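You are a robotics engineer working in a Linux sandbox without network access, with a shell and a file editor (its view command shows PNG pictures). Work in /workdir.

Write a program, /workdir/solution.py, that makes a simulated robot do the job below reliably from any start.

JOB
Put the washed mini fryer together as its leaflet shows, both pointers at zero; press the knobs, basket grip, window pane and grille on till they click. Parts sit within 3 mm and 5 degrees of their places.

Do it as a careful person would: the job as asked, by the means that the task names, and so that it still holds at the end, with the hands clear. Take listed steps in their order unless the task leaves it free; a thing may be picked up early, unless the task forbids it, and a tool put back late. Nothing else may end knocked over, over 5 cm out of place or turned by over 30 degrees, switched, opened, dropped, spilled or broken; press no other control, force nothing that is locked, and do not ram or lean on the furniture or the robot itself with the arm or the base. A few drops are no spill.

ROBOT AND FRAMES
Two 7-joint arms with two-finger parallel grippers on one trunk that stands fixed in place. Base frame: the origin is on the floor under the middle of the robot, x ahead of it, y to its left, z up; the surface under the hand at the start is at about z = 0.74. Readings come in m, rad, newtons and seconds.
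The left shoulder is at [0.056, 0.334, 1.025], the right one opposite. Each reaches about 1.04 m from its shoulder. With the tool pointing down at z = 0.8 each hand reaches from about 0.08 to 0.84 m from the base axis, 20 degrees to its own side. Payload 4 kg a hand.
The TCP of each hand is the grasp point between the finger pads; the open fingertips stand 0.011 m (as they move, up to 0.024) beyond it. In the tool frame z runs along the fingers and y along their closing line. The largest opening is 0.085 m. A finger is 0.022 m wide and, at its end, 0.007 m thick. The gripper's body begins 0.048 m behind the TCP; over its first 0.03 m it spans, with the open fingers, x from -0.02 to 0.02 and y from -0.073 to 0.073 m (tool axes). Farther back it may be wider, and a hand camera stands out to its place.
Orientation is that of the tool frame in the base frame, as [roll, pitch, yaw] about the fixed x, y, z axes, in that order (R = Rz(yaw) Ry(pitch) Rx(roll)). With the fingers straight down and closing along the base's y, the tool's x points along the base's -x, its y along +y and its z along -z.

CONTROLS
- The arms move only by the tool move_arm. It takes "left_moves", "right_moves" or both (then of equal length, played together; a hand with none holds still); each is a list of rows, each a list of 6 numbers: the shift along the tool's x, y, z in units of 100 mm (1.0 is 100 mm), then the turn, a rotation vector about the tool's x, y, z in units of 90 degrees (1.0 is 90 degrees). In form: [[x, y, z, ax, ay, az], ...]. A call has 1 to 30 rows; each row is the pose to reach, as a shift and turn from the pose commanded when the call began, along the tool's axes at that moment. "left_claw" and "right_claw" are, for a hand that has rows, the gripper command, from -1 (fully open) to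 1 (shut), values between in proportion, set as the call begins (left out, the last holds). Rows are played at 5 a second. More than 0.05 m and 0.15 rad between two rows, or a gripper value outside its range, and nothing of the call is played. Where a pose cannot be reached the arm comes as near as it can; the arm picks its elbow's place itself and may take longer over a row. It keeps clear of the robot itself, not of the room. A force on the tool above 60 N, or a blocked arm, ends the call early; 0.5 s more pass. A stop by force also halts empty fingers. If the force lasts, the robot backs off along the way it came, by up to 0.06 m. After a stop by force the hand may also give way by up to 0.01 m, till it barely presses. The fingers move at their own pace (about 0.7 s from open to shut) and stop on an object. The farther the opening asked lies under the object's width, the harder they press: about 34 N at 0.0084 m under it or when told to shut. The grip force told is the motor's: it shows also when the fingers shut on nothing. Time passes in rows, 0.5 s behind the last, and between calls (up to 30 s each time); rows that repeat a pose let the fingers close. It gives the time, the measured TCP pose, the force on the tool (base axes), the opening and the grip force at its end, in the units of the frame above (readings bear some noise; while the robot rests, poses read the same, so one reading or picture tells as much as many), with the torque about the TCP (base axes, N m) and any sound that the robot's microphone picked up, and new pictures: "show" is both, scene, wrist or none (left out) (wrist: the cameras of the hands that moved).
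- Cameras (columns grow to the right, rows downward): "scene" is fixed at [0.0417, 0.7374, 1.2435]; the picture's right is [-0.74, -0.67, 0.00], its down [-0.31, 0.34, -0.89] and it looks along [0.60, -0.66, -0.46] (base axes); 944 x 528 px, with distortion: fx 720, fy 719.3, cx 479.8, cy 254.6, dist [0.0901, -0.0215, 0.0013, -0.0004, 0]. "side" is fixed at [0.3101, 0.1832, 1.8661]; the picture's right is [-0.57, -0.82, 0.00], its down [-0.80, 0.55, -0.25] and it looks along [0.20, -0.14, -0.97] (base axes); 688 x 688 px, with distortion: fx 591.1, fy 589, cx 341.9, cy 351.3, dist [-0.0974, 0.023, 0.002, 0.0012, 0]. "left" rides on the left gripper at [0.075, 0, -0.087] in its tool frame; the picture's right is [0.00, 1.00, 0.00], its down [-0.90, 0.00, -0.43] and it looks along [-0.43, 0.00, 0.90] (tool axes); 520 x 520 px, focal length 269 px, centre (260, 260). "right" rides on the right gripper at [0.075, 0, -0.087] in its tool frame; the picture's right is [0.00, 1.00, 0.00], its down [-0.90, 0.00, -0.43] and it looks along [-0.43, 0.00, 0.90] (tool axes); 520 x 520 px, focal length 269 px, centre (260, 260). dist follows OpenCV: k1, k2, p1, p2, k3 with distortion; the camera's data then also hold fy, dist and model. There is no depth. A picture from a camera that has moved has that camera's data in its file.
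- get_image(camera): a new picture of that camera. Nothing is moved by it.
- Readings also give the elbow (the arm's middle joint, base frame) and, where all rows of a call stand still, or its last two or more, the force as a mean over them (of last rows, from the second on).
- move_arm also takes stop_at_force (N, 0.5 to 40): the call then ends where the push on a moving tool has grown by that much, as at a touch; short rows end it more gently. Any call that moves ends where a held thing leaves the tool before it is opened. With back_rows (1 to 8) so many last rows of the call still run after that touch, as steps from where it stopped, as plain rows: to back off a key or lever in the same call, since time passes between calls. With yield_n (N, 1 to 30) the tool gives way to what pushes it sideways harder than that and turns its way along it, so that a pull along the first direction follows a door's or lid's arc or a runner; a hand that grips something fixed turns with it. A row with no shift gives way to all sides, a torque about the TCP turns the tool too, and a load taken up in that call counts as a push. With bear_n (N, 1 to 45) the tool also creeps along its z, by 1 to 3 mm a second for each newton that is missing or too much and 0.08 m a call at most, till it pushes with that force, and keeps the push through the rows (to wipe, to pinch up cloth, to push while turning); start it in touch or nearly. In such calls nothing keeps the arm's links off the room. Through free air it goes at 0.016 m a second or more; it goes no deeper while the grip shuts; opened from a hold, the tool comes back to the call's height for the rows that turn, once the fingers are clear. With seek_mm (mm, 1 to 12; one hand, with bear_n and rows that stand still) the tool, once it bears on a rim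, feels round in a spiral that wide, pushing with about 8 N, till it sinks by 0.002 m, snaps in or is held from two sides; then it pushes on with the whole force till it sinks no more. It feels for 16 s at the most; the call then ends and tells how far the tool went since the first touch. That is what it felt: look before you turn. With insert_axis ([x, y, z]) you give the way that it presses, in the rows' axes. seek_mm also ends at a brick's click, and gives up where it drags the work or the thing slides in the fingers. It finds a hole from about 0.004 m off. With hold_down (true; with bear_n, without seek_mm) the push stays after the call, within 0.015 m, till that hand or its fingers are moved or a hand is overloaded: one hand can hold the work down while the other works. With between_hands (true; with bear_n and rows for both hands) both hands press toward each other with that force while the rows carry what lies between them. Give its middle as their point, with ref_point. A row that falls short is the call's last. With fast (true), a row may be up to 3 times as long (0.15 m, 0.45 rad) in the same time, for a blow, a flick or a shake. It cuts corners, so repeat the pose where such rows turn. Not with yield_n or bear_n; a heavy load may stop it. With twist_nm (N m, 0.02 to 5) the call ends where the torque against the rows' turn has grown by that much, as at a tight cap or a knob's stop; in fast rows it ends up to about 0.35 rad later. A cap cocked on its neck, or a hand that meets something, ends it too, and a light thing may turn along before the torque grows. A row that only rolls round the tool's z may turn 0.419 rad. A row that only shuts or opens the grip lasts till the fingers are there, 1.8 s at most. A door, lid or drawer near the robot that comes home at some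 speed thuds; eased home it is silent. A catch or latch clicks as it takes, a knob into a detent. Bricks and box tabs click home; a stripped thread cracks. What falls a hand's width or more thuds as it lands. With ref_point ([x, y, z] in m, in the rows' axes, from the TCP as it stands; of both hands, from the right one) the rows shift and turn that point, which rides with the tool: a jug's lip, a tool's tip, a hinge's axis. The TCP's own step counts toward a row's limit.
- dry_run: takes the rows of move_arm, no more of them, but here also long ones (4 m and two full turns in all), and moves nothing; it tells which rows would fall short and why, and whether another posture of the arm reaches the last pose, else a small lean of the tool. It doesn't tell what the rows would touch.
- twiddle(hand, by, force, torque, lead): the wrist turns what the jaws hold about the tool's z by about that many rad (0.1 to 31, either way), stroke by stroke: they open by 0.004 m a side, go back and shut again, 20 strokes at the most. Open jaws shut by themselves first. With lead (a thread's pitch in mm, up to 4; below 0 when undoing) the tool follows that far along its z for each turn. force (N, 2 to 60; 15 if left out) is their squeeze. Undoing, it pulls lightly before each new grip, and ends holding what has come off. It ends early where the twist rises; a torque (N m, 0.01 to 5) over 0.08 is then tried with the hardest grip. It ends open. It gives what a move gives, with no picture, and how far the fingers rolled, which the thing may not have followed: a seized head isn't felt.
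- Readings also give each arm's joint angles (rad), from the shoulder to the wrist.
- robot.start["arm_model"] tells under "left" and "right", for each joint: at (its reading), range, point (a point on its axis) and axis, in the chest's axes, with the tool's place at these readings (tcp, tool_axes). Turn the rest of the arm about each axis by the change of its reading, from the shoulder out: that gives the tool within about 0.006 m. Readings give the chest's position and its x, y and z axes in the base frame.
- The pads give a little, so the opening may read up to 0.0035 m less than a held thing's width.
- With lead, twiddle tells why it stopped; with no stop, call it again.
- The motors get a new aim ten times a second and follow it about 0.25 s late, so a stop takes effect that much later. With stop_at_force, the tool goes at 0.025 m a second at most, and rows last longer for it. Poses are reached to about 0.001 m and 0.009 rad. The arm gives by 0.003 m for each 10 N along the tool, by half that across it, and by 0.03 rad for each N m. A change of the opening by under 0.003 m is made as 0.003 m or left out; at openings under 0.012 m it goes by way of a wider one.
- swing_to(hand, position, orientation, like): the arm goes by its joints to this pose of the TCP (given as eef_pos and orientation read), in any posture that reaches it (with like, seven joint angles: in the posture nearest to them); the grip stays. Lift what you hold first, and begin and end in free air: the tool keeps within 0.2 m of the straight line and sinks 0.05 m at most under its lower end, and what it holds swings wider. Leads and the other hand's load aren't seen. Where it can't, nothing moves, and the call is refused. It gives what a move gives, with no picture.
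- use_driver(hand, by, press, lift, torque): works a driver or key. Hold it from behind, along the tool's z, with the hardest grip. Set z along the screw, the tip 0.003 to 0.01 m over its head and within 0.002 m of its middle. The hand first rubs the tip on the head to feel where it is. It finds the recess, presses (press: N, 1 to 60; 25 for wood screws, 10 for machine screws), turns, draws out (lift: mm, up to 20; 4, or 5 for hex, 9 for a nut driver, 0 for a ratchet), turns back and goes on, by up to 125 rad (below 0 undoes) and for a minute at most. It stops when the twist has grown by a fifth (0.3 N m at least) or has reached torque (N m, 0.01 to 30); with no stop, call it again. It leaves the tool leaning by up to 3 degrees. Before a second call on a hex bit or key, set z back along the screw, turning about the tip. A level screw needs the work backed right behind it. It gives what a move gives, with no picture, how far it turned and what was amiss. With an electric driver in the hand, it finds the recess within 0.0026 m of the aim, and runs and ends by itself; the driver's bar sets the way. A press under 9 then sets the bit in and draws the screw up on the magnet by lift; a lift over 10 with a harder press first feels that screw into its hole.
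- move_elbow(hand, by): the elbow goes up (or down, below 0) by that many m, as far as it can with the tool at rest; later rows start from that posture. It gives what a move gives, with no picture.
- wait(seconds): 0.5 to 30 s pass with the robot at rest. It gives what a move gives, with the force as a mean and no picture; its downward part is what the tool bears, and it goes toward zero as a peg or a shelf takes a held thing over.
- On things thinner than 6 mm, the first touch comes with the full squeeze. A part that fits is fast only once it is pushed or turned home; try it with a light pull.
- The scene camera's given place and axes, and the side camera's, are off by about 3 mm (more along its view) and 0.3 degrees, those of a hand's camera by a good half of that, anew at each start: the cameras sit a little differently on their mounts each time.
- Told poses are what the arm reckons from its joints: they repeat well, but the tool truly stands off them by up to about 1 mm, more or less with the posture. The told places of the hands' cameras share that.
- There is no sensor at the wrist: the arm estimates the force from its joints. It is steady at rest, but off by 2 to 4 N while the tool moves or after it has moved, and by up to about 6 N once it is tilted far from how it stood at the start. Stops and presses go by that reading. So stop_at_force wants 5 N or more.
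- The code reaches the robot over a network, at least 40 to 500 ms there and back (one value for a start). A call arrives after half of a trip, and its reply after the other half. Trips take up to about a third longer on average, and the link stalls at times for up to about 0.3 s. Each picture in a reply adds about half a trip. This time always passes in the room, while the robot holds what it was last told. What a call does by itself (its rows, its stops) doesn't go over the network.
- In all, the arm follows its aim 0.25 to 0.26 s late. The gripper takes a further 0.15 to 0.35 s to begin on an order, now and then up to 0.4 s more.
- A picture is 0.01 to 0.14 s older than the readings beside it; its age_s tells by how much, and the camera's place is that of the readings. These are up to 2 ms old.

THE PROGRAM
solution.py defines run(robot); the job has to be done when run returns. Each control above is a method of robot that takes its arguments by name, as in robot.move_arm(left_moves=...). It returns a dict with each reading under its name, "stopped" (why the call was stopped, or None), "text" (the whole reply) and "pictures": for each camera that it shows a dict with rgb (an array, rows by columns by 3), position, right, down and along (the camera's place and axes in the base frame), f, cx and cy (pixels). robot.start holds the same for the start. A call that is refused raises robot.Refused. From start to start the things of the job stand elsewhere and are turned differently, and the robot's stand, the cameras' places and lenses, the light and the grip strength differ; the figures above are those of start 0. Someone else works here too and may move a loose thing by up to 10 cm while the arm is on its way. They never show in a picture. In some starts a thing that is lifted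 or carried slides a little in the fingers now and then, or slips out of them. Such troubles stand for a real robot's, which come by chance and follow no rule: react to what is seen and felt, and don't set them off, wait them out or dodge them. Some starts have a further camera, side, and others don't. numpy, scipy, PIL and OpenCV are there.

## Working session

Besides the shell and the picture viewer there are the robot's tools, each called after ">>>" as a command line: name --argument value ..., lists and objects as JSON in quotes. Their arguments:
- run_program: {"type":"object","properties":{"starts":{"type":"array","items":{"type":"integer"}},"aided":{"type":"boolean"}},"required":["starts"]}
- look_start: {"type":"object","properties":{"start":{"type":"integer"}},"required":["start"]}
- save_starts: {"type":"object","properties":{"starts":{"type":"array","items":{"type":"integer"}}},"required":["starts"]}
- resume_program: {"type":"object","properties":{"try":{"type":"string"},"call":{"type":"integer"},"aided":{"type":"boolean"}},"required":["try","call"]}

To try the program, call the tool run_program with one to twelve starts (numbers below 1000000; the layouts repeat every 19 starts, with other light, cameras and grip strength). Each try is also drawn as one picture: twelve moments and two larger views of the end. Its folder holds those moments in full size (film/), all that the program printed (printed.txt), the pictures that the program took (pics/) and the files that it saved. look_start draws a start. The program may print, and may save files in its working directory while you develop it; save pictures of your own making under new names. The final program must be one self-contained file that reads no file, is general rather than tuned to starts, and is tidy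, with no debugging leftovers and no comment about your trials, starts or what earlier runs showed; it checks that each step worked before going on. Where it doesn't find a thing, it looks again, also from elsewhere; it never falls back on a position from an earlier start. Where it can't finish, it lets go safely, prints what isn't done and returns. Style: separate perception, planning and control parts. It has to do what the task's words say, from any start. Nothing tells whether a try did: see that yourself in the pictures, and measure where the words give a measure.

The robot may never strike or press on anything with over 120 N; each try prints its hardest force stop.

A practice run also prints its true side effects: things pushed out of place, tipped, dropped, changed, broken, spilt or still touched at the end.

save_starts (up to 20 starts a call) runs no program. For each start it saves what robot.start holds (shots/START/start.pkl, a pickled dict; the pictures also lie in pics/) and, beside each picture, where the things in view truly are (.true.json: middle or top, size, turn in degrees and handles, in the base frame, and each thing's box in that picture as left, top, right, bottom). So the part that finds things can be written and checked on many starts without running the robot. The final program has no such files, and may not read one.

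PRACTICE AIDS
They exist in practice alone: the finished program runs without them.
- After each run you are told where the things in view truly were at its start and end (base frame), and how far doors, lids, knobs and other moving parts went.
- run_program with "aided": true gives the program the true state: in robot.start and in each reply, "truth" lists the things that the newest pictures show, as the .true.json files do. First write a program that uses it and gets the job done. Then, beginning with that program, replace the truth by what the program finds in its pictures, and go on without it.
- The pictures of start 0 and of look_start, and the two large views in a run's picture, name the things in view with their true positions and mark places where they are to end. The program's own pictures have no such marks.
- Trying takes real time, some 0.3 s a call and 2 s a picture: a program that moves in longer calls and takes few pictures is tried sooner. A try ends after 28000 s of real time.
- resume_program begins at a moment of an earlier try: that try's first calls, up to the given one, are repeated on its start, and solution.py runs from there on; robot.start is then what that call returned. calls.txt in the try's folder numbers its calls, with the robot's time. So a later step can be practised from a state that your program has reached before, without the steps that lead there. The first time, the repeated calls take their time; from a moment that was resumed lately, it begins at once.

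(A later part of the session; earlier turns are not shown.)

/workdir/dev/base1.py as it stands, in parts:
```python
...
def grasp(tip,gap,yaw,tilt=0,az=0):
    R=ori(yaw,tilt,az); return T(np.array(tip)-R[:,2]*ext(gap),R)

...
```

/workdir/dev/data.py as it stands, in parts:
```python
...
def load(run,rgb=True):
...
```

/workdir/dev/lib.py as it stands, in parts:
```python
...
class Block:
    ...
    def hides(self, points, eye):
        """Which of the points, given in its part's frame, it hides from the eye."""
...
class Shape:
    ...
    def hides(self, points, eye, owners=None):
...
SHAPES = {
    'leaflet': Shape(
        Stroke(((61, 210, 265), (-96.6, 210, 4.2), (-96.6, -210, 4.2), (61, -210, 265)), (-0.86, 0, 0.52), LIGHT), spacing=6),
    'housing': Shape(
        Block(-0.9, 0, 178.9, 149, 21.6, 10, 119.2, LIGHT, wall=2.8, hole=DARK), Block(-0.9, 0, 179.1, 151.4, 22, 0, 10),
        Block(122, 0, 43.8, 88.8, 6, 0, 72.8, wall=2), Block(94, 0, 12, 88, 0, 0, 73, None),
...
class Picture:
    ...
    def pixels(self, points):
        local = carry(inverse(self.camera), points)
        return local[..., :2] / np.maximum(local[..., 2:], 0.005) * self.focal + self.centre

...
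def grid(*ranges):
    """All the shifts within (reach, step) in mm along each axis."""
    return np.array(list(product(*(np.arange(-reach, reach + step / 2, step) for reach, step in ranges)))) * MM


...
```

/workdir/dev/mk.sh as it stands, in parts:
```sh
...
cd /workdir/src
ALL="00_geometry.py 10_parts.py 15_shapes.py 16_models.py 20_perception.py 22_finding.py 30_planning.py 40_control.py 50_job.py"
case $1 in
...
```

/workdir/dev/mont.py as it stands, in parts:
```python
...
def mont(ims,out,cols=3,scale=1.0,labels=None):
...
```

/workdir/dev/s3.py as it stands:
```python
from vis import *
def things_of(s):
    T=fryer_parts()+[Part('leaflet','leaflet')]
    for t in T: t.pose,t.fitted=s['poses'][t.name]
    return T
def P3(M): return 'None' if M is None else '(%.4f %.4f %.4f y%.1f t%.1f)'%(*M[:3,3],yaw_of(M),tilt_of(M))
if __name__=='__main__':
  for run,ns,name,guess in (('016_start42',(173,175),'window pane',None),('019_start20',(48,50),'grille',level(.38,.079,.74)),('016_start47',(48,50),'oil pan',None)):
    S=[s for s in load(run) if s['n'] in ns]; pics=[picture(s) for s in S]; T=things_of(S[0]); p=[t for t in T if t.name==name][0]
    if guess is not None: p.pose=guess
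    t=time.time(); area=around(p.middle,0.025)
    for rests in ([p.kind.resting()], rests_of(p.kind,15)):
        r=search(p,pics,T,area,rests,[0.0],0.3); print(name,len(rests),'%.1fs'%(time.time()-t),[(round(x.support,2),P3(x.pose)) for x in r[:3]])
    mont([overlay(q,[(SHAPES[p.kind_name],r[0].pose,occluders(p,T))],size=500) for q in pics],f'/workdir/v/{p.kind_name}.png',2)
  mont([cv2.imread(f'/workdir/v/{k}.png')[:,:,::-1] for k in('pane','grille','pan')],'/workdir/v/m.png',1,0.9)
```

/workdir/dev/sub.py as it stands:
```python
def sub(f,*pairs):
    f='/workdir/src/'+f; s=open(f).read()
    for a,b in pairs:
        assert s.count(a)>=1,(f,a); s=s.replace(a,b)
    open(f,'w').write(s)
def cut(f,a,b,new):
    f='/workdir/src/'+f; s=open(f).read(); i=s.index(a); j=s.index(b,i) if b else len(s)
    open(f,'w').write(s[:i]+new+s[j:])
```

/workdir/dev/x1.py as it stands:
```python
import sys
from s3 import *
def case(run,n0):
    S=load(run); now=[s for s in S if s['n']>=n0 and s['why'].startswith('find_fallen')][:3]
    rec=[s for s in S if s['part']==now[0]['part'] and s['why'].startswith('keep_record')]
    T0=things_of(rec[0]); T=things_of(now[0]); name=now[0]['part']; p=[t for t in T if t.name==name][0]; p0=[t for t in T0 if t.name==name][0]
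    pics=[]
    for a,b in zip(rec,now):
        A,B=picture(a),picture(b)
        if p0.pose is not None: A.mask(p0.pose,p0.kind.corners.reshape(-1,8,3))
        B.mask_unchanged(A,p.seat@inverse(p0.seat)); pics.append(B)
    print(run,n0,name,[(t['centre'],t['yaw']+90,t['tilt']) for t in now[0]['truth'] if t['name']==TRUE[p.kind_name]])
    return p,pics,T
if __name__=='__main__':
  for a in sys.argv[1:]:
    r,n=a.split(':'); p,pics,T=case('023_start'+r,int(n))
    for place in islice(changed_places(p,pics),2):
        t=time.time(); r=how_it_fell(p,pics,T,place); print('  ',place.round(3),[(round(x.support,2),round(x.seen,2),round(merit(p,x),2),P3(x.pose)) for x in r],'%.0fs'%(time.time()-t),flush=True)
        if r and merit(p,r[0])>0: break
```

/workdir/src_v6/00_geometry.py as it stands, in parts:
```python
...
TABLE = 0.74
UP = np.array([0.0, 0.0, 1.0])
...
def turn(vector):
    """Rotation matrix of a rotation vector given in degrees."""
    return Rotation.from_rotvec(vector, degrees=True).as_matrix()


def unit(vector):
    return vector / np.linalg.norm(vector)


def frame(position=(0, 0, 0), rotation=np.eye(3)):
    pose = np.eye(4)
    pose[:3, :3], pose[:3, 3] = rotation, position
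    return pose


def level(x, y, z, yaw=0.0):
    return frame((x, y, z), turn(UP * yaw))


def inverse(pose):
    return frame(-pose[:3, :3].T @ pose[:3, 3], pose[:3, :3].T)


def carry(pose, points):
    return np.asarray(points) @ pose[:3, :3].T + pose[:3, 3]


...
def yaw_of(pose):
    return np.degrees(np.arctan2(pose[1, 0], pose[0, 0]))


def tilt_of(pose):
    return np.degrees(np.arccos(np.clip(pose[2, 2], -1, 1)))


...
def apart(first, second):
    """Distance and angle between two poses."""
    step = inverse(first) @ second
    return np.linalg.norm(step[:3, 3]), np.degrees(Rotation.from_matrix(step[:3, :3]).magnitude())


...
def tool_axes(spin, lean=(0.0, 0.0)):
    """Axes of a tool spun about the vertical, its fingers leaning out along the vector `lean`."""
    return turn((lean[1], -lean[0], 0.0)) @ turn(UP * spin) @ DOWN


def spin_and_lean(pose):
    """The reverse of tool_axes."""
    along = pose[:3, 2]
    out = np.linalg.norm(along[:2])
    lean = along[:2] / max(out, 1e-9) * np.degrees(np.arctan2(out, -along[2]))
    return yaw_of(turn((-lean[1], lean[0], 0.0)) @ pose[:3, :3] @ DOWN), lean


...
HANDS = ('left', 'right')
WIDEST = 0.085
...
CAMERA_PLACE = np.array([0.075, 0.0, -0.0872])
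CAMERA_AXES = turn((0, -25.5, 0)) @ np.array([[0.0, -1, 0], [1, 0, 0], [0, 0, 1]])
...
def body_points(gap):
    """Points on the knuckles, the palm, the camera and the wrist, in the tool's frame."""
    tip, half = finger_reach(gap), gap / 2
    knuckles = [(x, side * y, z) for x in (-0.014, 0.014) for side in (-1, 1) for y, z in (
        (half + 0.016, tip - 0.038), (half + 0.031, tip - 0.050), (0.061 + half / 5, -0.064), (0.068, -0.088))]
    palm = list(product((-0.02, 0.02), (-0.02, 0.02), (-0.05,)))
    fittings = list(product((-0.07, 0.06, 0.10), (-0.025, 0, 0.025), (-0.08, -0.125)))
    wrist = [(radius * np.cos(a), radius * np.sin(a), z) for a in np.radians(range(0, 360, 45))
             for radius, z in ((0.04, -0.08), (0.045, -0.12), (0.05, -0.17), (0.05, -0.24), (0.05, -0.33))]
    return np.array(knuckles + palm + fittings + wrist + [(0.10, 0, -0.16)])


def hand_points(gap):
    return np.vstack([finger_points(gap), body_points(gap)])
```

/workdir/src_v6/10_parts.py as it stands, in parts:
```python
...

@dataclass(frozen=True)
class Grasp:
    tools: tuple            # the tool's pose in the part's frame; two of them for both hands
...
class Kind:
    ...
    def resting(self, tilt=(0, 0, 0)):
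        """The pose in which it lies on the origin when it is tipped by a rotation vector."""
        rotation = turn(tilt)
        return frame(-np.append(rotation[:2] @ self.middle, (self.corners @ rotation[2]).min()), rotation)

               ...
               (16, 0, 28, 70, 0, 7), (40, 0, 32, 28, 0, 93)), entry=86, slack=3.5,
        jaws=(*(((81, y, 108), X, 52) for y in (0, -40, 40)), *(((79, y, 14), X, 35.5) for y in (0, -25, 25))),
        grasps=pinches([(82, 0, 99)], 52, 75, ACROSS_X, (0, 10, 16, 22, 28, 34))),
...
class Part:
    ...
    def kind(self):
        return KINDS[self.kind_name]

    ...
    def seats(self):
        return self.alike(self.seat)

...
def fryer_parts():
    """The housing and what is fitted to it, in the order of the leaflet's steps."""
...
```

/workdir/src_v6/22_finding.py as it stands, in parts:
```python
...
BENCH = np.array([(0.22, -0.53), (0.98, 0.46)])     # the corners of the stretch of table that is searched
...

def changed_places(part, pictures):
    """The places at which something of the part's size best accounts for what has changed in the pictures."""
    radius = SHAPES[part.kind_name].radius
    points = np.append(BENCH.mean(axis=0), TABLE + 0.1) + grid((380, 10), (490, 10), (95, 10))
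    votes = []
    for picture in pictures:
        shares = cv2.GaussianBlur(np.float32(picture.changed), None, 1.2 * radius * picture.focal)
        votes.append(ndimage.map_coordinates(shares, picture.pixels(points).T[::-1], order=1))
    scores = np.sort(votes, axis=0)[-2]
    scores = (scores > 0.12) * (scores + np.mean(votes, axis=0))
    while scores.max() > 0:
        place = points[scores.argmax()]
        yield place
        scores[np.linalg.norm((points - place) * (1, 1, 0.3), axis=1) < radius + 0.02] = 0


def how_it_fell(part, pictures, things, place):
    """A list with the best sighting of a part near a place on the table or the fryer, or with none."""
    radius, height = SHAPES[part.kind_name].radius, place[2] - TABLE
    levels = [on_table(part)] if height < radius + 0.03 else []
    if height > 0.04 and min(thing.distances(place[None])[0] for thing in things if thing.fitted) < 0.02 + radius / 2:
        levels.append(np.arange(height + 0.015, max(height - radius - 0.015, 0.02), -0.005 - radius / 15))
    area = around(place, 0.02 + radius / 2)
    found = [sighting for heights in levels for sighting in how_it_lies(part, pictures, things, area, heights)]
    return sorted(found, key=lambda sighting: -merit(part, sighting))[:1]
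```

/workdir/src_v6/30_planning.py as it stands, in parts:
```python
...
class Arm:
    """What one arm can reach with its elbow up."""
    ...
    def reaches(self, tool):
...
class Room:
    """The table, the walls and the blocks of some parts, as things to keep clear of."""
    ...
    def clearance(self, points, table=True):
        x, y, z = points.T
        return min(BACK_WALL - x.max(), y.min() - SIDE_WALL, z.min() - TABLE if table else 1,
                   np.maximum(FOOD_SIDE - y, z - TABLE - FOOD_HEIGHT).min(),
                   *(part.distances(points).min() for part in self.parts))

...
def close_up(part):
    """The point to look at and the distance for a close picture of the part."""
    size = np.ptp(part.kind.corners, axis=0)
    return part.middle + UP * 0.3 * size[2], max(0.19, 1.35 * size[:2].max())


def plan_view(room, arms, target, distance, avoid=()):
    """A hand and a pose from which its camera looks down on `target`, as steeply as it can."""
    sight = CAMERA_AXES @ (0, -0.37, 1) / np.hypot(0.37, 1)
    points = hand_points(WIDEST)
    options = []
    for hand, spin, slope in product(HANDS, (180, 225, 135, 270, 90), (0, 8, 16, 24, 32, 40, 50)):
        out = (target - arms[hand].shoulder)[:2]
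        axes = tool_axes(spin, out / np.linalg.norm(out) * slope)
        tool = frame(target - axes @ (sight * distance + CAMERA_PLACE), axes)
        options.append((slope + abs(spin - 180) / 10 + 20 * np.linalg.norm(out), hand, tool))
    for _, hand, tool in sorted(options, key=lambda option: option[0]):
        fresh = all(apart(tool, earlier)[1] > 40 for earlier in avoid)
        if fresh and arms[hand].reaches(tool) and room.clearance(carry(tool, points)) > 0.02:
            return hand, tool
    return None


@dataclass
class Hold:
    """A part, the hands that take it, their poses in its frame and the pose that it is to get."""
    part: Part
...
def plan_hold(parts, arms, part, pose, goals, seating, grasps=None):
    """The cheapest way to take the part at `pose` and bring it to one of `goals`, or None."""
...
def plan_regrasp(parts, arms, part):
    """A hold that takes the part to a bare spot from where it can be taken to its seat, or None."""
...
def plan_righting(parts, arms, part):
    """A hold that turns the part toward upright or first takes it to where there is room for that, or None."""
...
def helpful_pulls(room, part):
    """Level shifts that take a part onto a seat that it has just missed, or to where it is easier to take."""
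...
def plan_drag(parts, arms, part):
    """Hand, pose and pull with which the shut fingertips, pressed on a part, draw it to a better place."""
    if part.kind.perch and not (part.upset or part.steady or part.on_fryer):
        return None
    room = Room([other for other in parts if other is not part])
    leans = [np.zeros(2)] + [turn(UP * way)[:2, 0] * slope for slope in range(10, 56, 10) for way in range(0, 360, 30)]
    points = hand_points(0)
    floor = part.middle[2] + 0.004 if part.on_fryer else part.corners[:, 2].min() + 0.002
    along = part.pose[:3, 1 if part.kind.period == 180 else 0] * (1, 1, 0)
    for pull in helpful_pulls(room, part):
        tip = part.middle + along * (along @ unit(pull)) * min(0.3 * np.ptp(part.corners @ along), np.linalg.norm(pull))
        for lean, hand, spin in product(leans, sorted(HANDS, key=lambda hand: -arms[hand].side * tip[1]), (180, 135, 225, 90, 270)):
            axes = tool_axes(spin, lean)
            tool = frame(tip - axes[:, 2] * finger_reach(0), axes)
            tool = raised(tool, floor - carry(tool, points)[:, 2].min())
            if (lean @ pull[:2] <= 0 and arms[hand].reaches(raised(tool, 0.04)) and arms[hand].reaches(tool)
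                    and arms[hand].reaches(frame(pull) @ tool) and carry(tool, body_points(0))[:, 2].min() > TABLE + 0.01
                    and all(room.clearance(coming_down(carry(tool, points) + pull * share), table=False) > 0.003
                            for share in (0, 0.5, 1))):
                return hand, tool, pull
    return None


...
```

View /workdir/runs/024_start82/film.png

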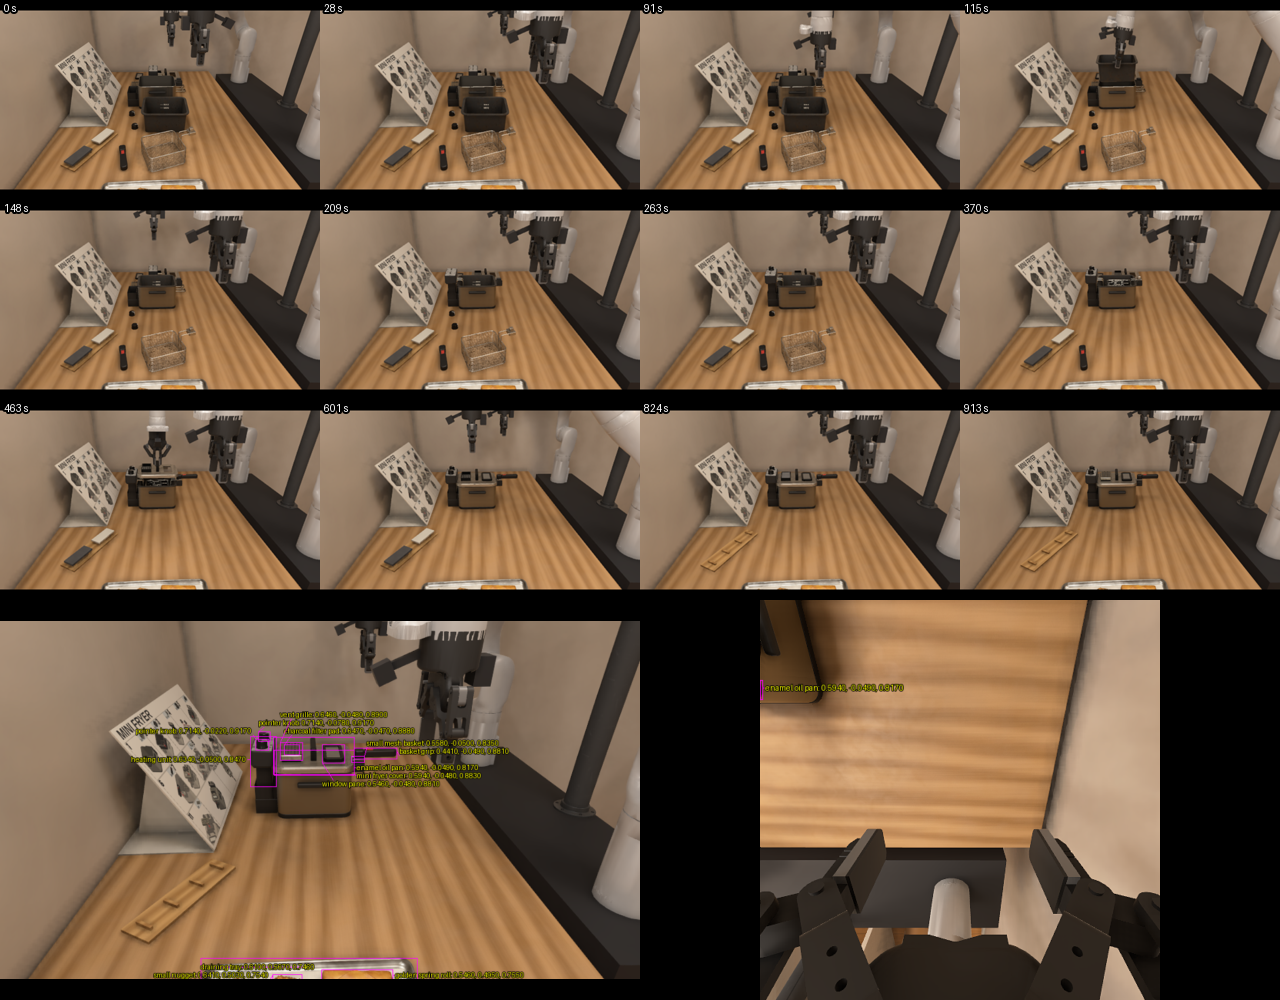

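```bash
cd /workdir; awk '/^24[5-9] /{f=1} /===== grease/{f=0} f' runs/024_start82/log.txt | grep -v "travel<\|PIC\|park" | cut -c1-200; awk '/===== charcoal/{f=1} /===== grille/{f=0} f' runs/024_start82/log.txt | grep  "TAKE\|grip<\|lower\|rise<convey\|GAUGE" | cut -c1-200
```

```text
245 509 grip<take<bring  r [0.7054, -0.4211, 0.7677] n1 F[1.4, 1.1, -1.1] g50.0/37 E-0.39/0.01  
246 511 rise<convey<insert  r [0.7052, -0.4213, 0.7926] n3 F[1.7, -0.2, -1.6] g50.0/38 E-0.39/0.01  
247 516 convey<insert<bring  r [0.5445, -0.0486, 0.9221] n21 F[2.6, 0.9, -0.1] g38.7/0 E-0.21/0.01 STOP  21 (right hand): the held thing left the tool 
248 517 convey<insert<bring   
  SETBACK the window pane is not in the fingers
249 518 rise<recover<persist  r [0.5447, -0.0489, 0.9619] n3 F[1.5, 0.9, 0.5] g0.0/31 E-0.21/0.01  
    follow inspect_alone cover 0.78 seen 1.00 [0.  0.1 0.3] a0.1
    follow measure window pane 0.93 seen 1.00 [ 3.5 -0.5  0.4] a0.7
    follow measure window pane 0.99 seen 1.00 [ 0.7 -0.   1.2] a4.2
  MEASURE window pane (0.5473 -0.0484 0.8756 y-0.8 t0.2) 
    follow check_host cover 0.85 seen 0.56 [-0.2 -0.2 -0.6] a0.0
  SEATED False [ 3.8 -0.4  1.2] a0.7
  SEARCH window pane r1 h10 cpu129 0.93(0.5473 -0.0484 0.8755 y-0.8 t0.1) 0.93(0.5473 -0.0484 0.8756 y-0.8 t0.1) 0.92(0.5473 -0.0484 0.8756 y179.2 t0.0)
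  SEARCH window pane r184 h10 cpu152 0.96(0.5480 -0.0484 0.8761 y-0.8 t5.0) 0.96(0.5480 -0.0484 0.8761 y-0.8 t5.0) 0.96(0.5480 -0.0484 0.8761 y-0.8 t5.0)
  FELL [ 0.55  -0.035  0.875] [(np.float64(0.93), np.float64(1.0), '(0.5473 -0.0484 0.8755 y-0.8 t0.1)')]
  NOTE fallen window pane (0.5473 -0.0484 0.8755 y-0.8 t0.1) cpu152
  SEATED False [ 3.7 -0.3  1.1] a0.8
  NOTE righting None cpu162
263 574 lower<drag<bring {'stop_at_force': 7} r [0.5472, -0.0491, 0.9144] n10 F[0.5, 0.5, 0.2] g0.0/28 E-0.17/0.03 STOP  10 (right hand): touch; the commanded pose now lies on the row's line, as far a
264 575 bear<drag<bring {'bear_n': 6} r [0.5448, -0.0489, 0.9146] n5 F[2.1, -0.6, 5.2] g0.0/28 E-0.17/0.03  
265 577 rise<drag<bring  r [0.5429, -0.0484, 0.95] n4 F[1.3, -0.2, -0.3] g0.0/30 E-0.17/0.03  
    follow measure window pane 0.99 seen 1.00 [ 1.8 -0.2 -0. ] a0.9
    follow measure window pane 0.99 seen 1.00 [0. 0. 0.] a1.2
  MEASURE window pane (0.5444 -0.0482 0.8755 y0.1 t0.1) 
    follow check_host cover 0.91 seen 0.48 [ 0.2  0.1 -0.1] a0.0
  SEATED True [ 0.5 -0.3  1.1] a0.4
270 586 lower<press<fit {'stop_at_force': 7} r [0.5452, -0.049, 0.9114] n7 F[1.2, 0.2, 3.1] g33.3/1 E-0.12/0.08  
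271 588 bear<push_home<press {'bear_n': 22.5} r [0.5455, -0.0489, 0.9099] n5 F[-2.4, -2.2, 21.7] g34.5/4 E-0.12/0.08  HEARD snap
272 590 bear<push_home<press {'bear_n': 5} r [0.5463, -0.0489, 0.9106] n5 F[1.4, 0.3, 0.1] g32.8/0 E-0.12/0.08 STOP  5 (right hand): the held thing left the tool 
273 591 rise<press<fit  r [0.5465, -0.049, 0.9507] n4 F[3.1, 2.6, -1.2] g32.8/0 E-0.13/0.08  
    follow measure window pane 0.98 seen 1.00 [ 0.2 -0.  -0.7] a0.1
    follow measure window pane 0.99 seen 1.00 [-0.1 -0.  -0.7] a0.7
  MEASURE window pane (0.5445 -0.0482 0.8744 y-0.0 t0.1) 
    follow check_host cover 0.91 seen 0.50 [ 0.3 -0.  -0.3] a0.0
  SEATED True [ 0.4 -0.3  0.4] a0.4
  TAKE ('left',) spin -29 lean [ 17. -10.] w 82 (0.8575 0.3454 0.7518 y150.8 t0.0) -> (0.5400 0.3400 0.7400 y0.0 t0.0)
328 700 lower<take<bring {'stop_at_force': 7} l [0.8541, 0.3471, 0.7649] n6 F[0.3, 0.9, -1.7] g85.3/0 E0.33/0.04  
329 702 grip<take<bring  l [0.8543, 0.347, 0.7656] n1 F[0.3, -0.4, -0.3] g82.5/37 E0.33/0.04  
330 703 rise<convey<set_down  l [0.854, 0.347, 0.7899] n3 F[2.1, -2.7, -1.2] g82.5/38 E0.33/0.04  
332 711 lower<set_down<bring {'stop_at_force': 7} l [0.5445, 0.3399, 0.7554] n9 F[-0.3, -1.1, 0.7] g82.5/38 E0.33/0.01 STOP  9 (left hand): touch; the commanded pose now lies on the row's line, as far
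333 712 grip<release<set_down  l [0.5445, 0.3399, 0.7554] n1 F[-0.4, -1.0, -0.1] g85.3/0 E0.33/0.01  
  TAKE ('left',) spin -90 lean [ 3. -5.] w 38 (0.5405 0.3396 0.7400 y-0.1 t0.0) -> (0.6441 -0.0479 0.8852 y-0.0 t0.3)
340 724 lower<take<bring {'stop_at_force': 7} l [0.5395, 0.3412, 0.7659] n5 F[-0.5, -1.6, -0.4] g52.5/0 E0.29/0.06  
341 726 grip<take<bring  l [0.5397, 0.3411, 0.7668] n1 F[-0.3, -2.9, 0.9] g38.0/38 E0.29/0.06  
342 727 rise<convey<insert  l [0.539, 0.3414, 0.7913] n3 F[0.1, -0.3, -1.9] g0.0/27 E0.29/0.07 STOP  3 (left hand): the held thing left the tool 
343 728 rise<convey<insert   
  TAKE ('left',) spin -91 lean [ 3. -5.] w 38 (0.5346 0.3391 0.7400 y-1.2 t0.0) -> (0.6436 -0.0481 0.8855 y-0.1 t0.4)
360 764 lower<take<bring {'stop_at_force': 7} l [0.5331, 0.3416, 0.766] n5 F[1.9, -1.5, -2.0] g52.0/0 E0.28/0.08  
361 766 grip<take<bring  l [0.5338, 0.341, 0.7666] n1 F[-0.5, -1.9, 0.2] g38.0/37 E0.28/0.08  
362 767 rise<convey<insert  l [0.5339, 0.3414, 0.791] n3 F[-0.2, -0.8, -0.1] g26.7/0 E0.28/0.08 STOP  3 (left hand): the held thing left the tool 
363 769 rise<convey<insert   
  TAKE ('left',) spin -94 lean [ 3. -5.] w 38 (0.5409 0.3388 0.7400 y-4.0 t0.0) -> (0.6436 -0.0482 0.8856 y-0.1 t0.5)
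380 805 lower<take<bring {'stop_at_force': 7} l [0.5404, 0.341, 0.7658] n5 F[0.5, -2.0, -0.2] g52.5/0 E0.27/0.09  
381 806 grip<take<bring  l [0.5405, 0.3408, 0.7666] n1 F[0.5, -2.3, 0.9] g38.0/38 E0.27/0.09  
382 808 rise<convey<insert  l [0.5402, 0.3406, 0.7912] n3 F[-0.6, -1.2, -1.6] g38.0/38 E0.26/0.09  
  GAUGE 0.89 d[ 0.2 -1.5 -0.6] a1.5 
386 818 lower<insert<bring {'stop_at_force': 7} l [0.6445, -0.0452, 0.9123] n7 F[-1.3, -1.4, 3.4] g38.0/38 E0.09/0.06  
387 819 grip<release<insert  l [0.6444, -0.0444, 0.9092] n1 F[-0.5, -0.6, -1.3] g44.7/0 E0.10/0.06  
```

```bash
cd /workdir/dev; cat > x3.py <<'E'
from x1 import *
ims=[]
for r,n in (('107',136),('102',107)):
    p,pics,T=case('023_start'+r,n)
    for q in pics:
        im=np.clip(255*(q.rgb/255)**0.7,0,255).astype(np.uint8).copy(); im[q.changed>0]=(0.5*im[q.changed>0]+(0,127,0)).astype(np.uint8); ims.append(im)
mont(ims,'/workdir/v/m.png',3,0.8)
E
python x3.py && echo ok; grep -n "true" ../runs/020_start51/log.txt | grep "find\|fallen" | head -4 | cut -c1-150
```

```text
023_start107 136 timer knob [([0.725, 0.01, 0.748], 189.0, 180), ([0.718, -0.078, 0.917], 1.0, 0)]
023_start102 107 temperature knob [([0.697, 0.195, 0.748], 23.0, 0), ([0.753, -0.038, 0.753], 254.0, 93)]
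ok
111:65 PIC r look_at<look_twice<find true ([0.615, -0.146, 0.805], 11.0, 79)
113:67 PIC r look_at<look_twice<find true ([0.615, -0.146, 0.805], 11.0, 79)
117:69 PIC r look_at<look_twice<find true ([0.615, -0.146, 0.805], 11.0, 79)
119:71 PIC r look_at<look_twice<find true ([0.615, -0.146, 0.805], 11.0, 79)
```

View /workdir/v/m.png

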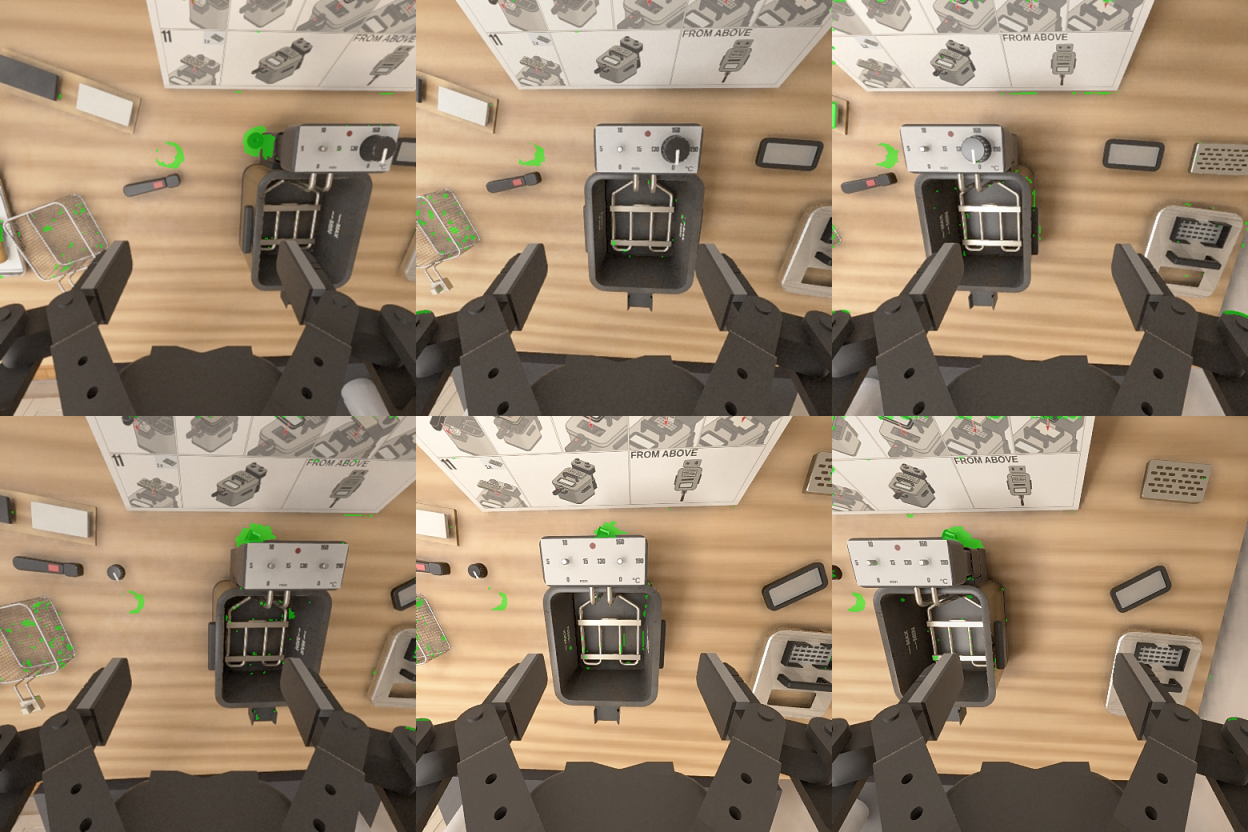

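```bash
cd /workdir/dev; python - <<'E'
from sub import *
cut('22_finding.py','def changed_places','def how_it_fell','''def changed_places(part, pictures, things):
    """The places at which something of the part's size best accounts for what has changed in the pictures."""
    radius = SHAPES[part.kind_name].radius
    points = np.append(BENCH.mean(axis=0), TABLE + 0.1) + grid((380, 10), (490, 10), (95, 10))
    low = np.flatnonzero(points[:, 2] < TABLE + 0.01)
    votes, hidden = np.zeros((len(pictures), len(points))), np.zeros((len(pictures), len(low)), bool)
    for view, picture in enumerate(pictures):
        shares = cv2.GaussianBlur(np.float32(picture.changed), None, 1.2 * radius * picture.focal)
        votes[view] = ndimage.map_coordinates(shares, picture.pixels(points).T[::-1], order=1)
        for thing in filter(lambda thing: thing.fitted, things):
            into = inverse(thing.pose)
            hidden[view] |= SHAPES[thing.kind_name].hides(carry(into, points[low]), carry(into, picture.eye))
    votes[:, low] = np.where(hidden, 0.7 * np.max(votes[:, low] * ~hidden, axis=0), votes[:, low])
    scores = np.sort(votes, axis=0)[-2]
    scores = (scores > 0.12) * (scores + np.mean(votes, axis=0))
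    while scores.max() > 0:
        place = points[scores.argmax()]
        yield place
        scores[np.linalg.norm((points - place) * (1, 1, 0.3), axis=1) < radius + 0.02] = 0


''')
sub('50_job.py',("changed_places(part, pictures)","changed_places(part, pictures, self.things)"))
cut('30_planning.py','def plan_view','@dataclass\nclass Hold','''def plan_view(room, arms, target, distance, avoid=()):
    """A hand and a pose from which its camera looks down on `target`, as steeply as it can."""
    sight = CAMERA_AXES @ (0, -0.37, 1) / np.hypot(0.37, 1)
    points = hand_points(WIDEST)
    among_things = target[2] < TABLE + 0.035 and distance < 0.3
    options = []
    for hand, spin, slope, way in product(HANDS, (180, 225, 135, 270, 90), (0, 8, 16, 24, 32, 40, 50), (0, 50, -50)):
        out = (target - arms[hand].shoulder)[:2]
        axes = tool_axes(spin, turn(UP * way)[:2, :2] @ unit(out) * slope)
        tool = frame(target - axes @ (sight * distance + CAMERA_PLACE), axes)
        blocked = among_things and room.clearance(target - np.linspace(0.04, distance, 12)[:, None] * (axes @ sight)) < 0.008
        options.append((slope + abs(spin - 180) / 10 + abs(way) / 2 + 20 * np.linalg.norm(out) + 70 * blocked, hand, tool))
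    for _, hand, tool in sorted(options, key=lambda option: option[0]):
        fresh = all(apart(tool, earlier)[1] > 40 for earlier in avoid)
        if fresh and arms[hand].reaches(tool) and room.clearance(carry(tool, points)) > 0.02:
            return hand, tool
    return None


''')
sub('30_planning.py',('''    along = part.pose[:3, 1 if part.kind.period == 180 else 0] * (1, 1, 0)
    for pull in helpful_pulls(room, part):
        tip = part.middle + along * (along @ unit(pull)) * min(0.3 * np.ptp(part.corners @ along), np.linalg.norm(pull))
''','''    for pull in helpful_pulls(room, part):
        along = unit(pull) if part.kind_name == 'knob' else part.pose[:3, int(part.kind.flat)] * (1, 1, 0)
        tip = part.middle + along * (along @ unit(pull)) * min(0.27 * np.ptp(part.corners @ along), np.linalg.norm(pull))
'''))
sub('00_geometry.py',("palm = list(product((-0.02, 0.02), (-0.02, 0.02), (-0.05,)))","palm = list(product((-0.02, 0, 0.02), (-0.02, 0, 0.02), (-0.05,)))"))
sub('10_parts.py',("*(((79, y, 14), X, 35.5) for y in (0, -25, 25))),","*(((79, y, 14), X, 35.5) for y in (0, -25, 25)),\n              ((66, 0, 60), Y, 79.5)),"))
E
sed -i 's/changed_places(p,pics)/changed_places(p,pics,T)/' x1.py; cd ..; bash dev/mk.sh lib; cd dev
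cat > x4.py <<'E'
import pickle,time,sys
from lib import *
from data import load
start=pickle.load(open('/workdir/shots/0/start.pkl','rb')); arms={h:Arm(h,start) for h in HANDS}
def P3(M): return '(%.3f %.3f %.3f y%.0f t%.0f)'%(*M[:3,3],yaw_of(M),tilt_of(M))
def scene(run,n):
    s=[s for s in load(run) if s['n']>=n][0]; T=fryer_parts()+[Part('leaflet','leaflet')]
    for t in T: t.pose,t.fitted=s['poses'][t.name]
    return T,[t for t in T if t.name==s['part']][0]
def test(T,p,pose,tag):
    p.pose=pose; t=time.time(); plan=T,arms,p
    how='seat'; h=None if p.upset else plan_hold(*plan,p.pose,p.seats(),seating=True)
    if not h: how='regrasp'; h=plan_regrasp(*plan)
    if not h: how='right'; h=plan_righting(*plan)
    if h:
        sp,le=spin_and_lean(pose@h.tools[0]); g=spin_and_lean(h.goal@h.tools[0])[1]
        print(tag,how,h.hands,'w%.0f'%(h.grasp.width*1e3),'spin %.0f'%sp,le.round(),'->',g.round(),P3(h.goal),'%.1fs'%(time.time()-t))
    else:
        d=plan_drag(*plan); print(tag,'DRAG',d and (d[0],round(spin_and_lean(d[1])[0]),spin_and_lean(d[1])[1].round(),d[2].round(3)),'%.1fs'%(time.time()-t))
if __name__=='__main__':
    T,p=scene('023_start107',140)
    for x,y,tl in ((.725,.010,180),(.72,.008,0),(.71,.02,90),(.725,-.112,180),(.755,-.04,90),(.76,0,0),(.66,.045,0)):
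        pose=level(x,y,TABLE,30)@p.kind.resting((tl,0,0)); p.pose=pose
        v=plan_view(Room(T),arms,*close_up(p)); v2=plan_view(Room(T),arms,*close_up(p),[v[1]]); print('   views',[(a[0],carry(a[1],CAMERA_PLACE).round(2).tolist()) for a in (v,v2)])
        test(T,p,pose,(x,y,tl))
    T,p=scene('023_start103',150)
    for x,y in ((.66,-.24),(.58,-.22)):
        for yaw in (-40,30,120,200):
            test(T,p,level(x,y,TABLE,yaw)@p.kind.resting((0,85,0)),('back',x,yaw))
    for yaw in (10,100,190):
        for s in (90,-90): test(T,p,level(.62,-.22,TABLE,yaw)@p.kind.resting((s,0,0)),('side',s,yaw))
E
(timeout 300 python x1.py 107:136 102:107 101:159 106:133 | sed 's/np.float64//g' > /tmp/x1.txt &) ; timeout 560 python x4.py; cat /tmp/x1.txt
```

```text
   views [('left', [0.72, 0.02, 0.94]), ('left', [0.71, 0.12, 0.91])]
(0.725, 0.01, 180) DRAG ('left', 180, array([ -0., -30.]), array([-0.017,  0.098,  0.   ])) 4.0s
   views [('left', [0.71, 0.04, 0.94]), ('left', [0.7, 0.12, 0.91])]
(0.72, 0.008, 0) DRAG ('left', 180, array([ -0., -40.]), array([-0.017,  0.098,  0.   ])) 7.9s
   views [('left', [0.69, 0.01, 0.95]), ('left', [0.7, 0.11, 0.93])]
(0.71, 0.02, 90) DRAG ('left', 180, array([ -0., -30.]), array([-0.017,  0.098,  0.   ])) 4.9s
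   views [('right', [0.71, -0.14, 0.94]), ('right', [0.69, -0.22, 0.91])]
(0.725, -0.112, 180) DRAG ('right', 180, array([ 0., 30.]), array([-0.017, -0.098,  0.   ])) 2.8sTraceback (most recent call last):
  File "/workdir/dev/x4.py", line 24, in <module>
    v=plan_view(Room(T),arms,*close_up(p)); v2=plan_view(Room(T),arms,*close_up(p),[v[1]]); print('   views',[(a[0],carry(a[1],CAMERA_PLACE).round(2).tolist()) for a in (v,v2)])
                                                                                                               ~^^^
TypeError: 'NoneType' object is not subscriptable
```

```bash
cd /workdir/dev; python - <<'E'
from sub import *
sub('30_planning.py',("(axes @ sight)) < 0.008","(axes @ sight)) < 0.014"))
E
cd ..; bash dev/mk.sh lib; cd dev; sed -i 's/v2=plan_view(Room(T),arms,\*close_up(p),\[v\[1\]\])/v2=v and plan_view(Room(T),arms,*close_up(p),[v[1]])/; s/\[(a\[0\],carry/[a and (a[0],carry/; s/(.72,.008,0),(.71,.02,90),(.725,-.112,180),//' x4.py;  timeout 560 python x4.py; cat /tmp/x1.txt
```

```text
   views [('left', [0.71, 0.04, 0.94]), ('left', [0.71, 0.12, 0.91])]
(0.725, 0.01, 180) DRAG ('left', 180, array([ -0., -30.]), array([-0.017,  0.098,  0.   ])) 3.1s
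   views [('left', [0.73, 0.07, 0.91]), None]
(0.755, -0.04, 90) DRAG None 2.6s
   views [('left', [0.75, 0.03, 0.94]), ('left', [0.74, 0.11, 0.91])]
(0.76, 0, 0) DRAG ('left', 135, array([ -0., -40.]), array([-0.05 ,  0.087,  0.   ])) 5.3s
   views [('left', [0.65, 0.05, 0.94]), ('left', [0.66, 0.08, 0.94])]
(0.66, 0.045, 0) DRAG ('left', -135, array([-10., -17.]), array([-0.05 ,  0.087,  0.   ])) 8.7s
('back', 0.66, -40) right ('right',) w80 spin 140 [-15.  13.] -> [65. -0.] (0.540 0.140 0.740 y0 t0) 1.8s
('back', 0.66, 30) right ('right',) w80 spin -150 [-17. -10.] -> [65. -0.] (0.540 0.140 0.740 y-0 t0) 2.0s
('back', 0.66, 120) DRAG None 2.2s
('back', 0.66, 200) DRAG None 2.5s
('back', 0.58, -40) right ('right',) w80 spin -40 [-23.  19.] -> [ 28. -48.] (0.380 -0.220 0.740 y-60 t0) 2.1s
('back', 0.58, 30) right ('right',) w80 spin -150 [-17. -10.] -> [65. -0.] (0.460 0.140 0.740 y-0 t0) 1.9s
('back', 0.58, 120) DRAG ('right', 180, array([0., 0.]), array([ 0.094, -0.034,  0.   ])) 2.8s
('back', 0.58, 200) DRAG ('right', 180, array([0., 0.]), array([ 0.077, -0.064,  0.   ])) 1.9s
('side', 90, 10) right ('right',) w52 spin -80 [-7. 39.] -> [ 25. -43.] (0.380 -0.220 0.740 y30 t0) 2.2s
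('side', -90, 10) right ('right',) w52 spin -80 [  5. -30.] -> [ 52. -30.] (0.460 0.140 0.740 y-120 t0) 2.9s
('side', 90, 100) DRAG ('right', 180, array([0., 0.]), array([ 0.077, -0.064,  0.   ])) 1.9s
('side', -90, 100) DRAG ('right', -135, array([17., 10.]), array([ 0.017, -0.098,  0.   ])) 2.5s
('side', 90, 190) right ('right',) w52 spin 100 [  5. -30.] -> [-52.  30.] (0.380 -0.140 0.740 y-120 t0) 4.5s
('side', -90, 190) right ('right',) w36 spin 100 [-7. 39.] -> [-25.  43.] (0.380 -0.220 0.740 y30 t0) 2.9s
023_start107 136 timer knob [([0.725, 0.01, 0.748], 189.0, 180), ([0.718, -0.078, 0.917], 1.0, 0)]
   [0.69  0.135 0.755] [] 3s
   [0.72  0.005 0.745] [((0.96), (0.89), (0.22), '(0.7242 0.0073 0.7496 y133.0 t176.2)')] 3s
023_start102 107 temperature knob [([0.697, 0.195, 0.748], 23.0, 0), ([0.753, -0.038, 0.753], 254.0, 93)]
   [ 0.76  -0.055  0.765] [] 6s
   [0.64  0.155 0.745] [] 2s
023_start101 159 temperature knob [([0.712, 0.072, 0.748], -22.0, 0), ([0.718, -0.011, 0.921], 11.0, 26)]
   [ 0.72  -0.025  0.915] [((0.81), (1.0), (0.01), '(0.7175 -0.0150 0.9135 y5.4 t25.3)')] 11s
023_start106 133 timer knob [([0.719, -0.079, 0.917], 0.0, 0), ([0.71, 0.072, 0.748], 6.0, 0)]
   [0.7   0.055 0.745] [((0.95), (0.69), (0.18), '(0.7112 0.0722 0.7400 y7.5 t0.0)')] 5s
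```

```bash
cd /workdir; ls; ls src dev runs; wc -l src/*; cat dev/mk.sh; cat dev/sum.sh; diff -r src src_v6 | wc -l
```

```text
dev
log.txt
lst.py
pics
runs
shots
solution.py
src
src_v1
src_v2
src_v3
src_v4
src_v5
src_v6
start0
v
dev:
ba.py
base0.py
base1.py
c1.py
data.py
e1.py
e2.py
e3.py
e4.py
e5.py
e6.py
e7.py
e8.py
ed1.py
ed2.py
ed3.py
ed4.py
ed5.py
ed6.py
geo.py
h_drop.py
h_leaf.py
h_top.py
heat.pkl
heatP.pkl
kin.py
leafrect.pkl
lib.py
mk.sh
models.py
mont.py
mounts
p1.py
params.pkl
q1.py
q2.py
q3.py
q4.py
q4.sh
q5.py
q6.py
q6s.py
q7.py
r1.py
r2.py
r3.py
r4.py
r5.py
r6.py
s1.py
s2.py
s3.py
s4.py
s5.py
s6.py
s7.py
sub.py
sum.sh
t1.py
t2.py
t3.py
u1.py
u10.py
u11.py
u12.py
u13.py
u14.py
u15.py
u2.py
u3.py
u4.py
u5.py
u6.py
u7.py
u8.py
u9.py
vis.py
w1.py
w2.py
w3.py
w4.py
w5.py
w6.py
w7.py
x1.py
x2.py
x3.py
x4.py

runs:
002_start0
003_start0
004_start0
005_start0
006_start0
007_start0
008_start0
009_start0
010_start0
011_start4
012_start23
012_start27
012_start30
012_start35
013_start30
014_start20
014_start21
014_start22
014_start24
014_start25
014_start26
014_start28
014_start29
014_start31
014_start32
014_start33
014_start34
015_start24
016_start40
016_start41
016_start42
016_start43
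016_start44
016_start45
016_start46
016_start47
017_start0
018_start0
019_start20
019_start21
019_start22
020_start48
020_start49
020_start50
020_start51
020_start52
020_start53
020_start54
020_start55
020_start57
022_start68
022_start69
022_start70
022_start71
022_start72
022_start73
022_start74
022_start75
023_start100
023_start101
023_start102
023_start103
023_start104
023_start105
023_start106
023_start107
024_start76
024_start77
024_start78
024_start79
024_start80
024_start81
024_start82
024_start83

src:
00_geometry.py
10_parts.py
15_shapes.py
16_models.py
20_perception.py
22_finding.py
30_planning.py
40_control.py
50_job.py
90_dev.py
   137 src/00_geometry.py
   247 src/10_parts.py
   146 src/15_shapes.py
    68 src/16_models.py
   235 src/20_perception.py
   242 src/22_finding.py
   435 src/30_planning.py
   105 src/40_control.py
   576 src/50_job.py
    64 src/90_dev.py
  2255 total
#!/bin/bash
cd /workdir/src
ALL="00_geometry.py 10_parts.py 15_shapes.py 16_models.py 20_perception.py 22_finding.py 30_planning.py 40_control.py 50_job.py"
case $1 in
 dev) cat $ALL 90_dev.py $2 > ../solution.py;;
 final) cat $ALL > ../solution.py;;
 lib) cat $ALL > ../dev/lib.py;;
esac
#!/bin/bash
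# one short report for each of the last N runs
for d in $(ls -d /workdir/runs/* | tail -${1:-1}); do echo "## $(basename $d) $(tail -1 $d/log.txt) calls $(wc -l < $d/calls.txt) elbow $(grep -o 'E-0\.[0-9]*' $d/log.txt | sort | tail -1) | $(tail -1 $d/printed.txt | cut -c1-80)"
awk '/^=====/{p=$2" "$3} /SETBACK|Traceback|Error|NOTE|CHANGED/{print "   ",n,p,$0} /^[0-9]/{n=$1} /STOP/ && !/touch/{print "   ",p,$1,$3,substr($0,index($0,"STOP"),110)} /HEARD/ && !/snap/{print "   ",p,$1,$3,substr($0,index($0,"HEARD"))} /seek_mm/{print "   ",p,$1,"seek"} /<press<fit/ && /lower/{print "   ",p,$1,"fingertip press"}' $d/log.txt | sed 's/ cpu//;s/  */ /g' | cut -c1-170 | head -${2:-12}; done
59
```

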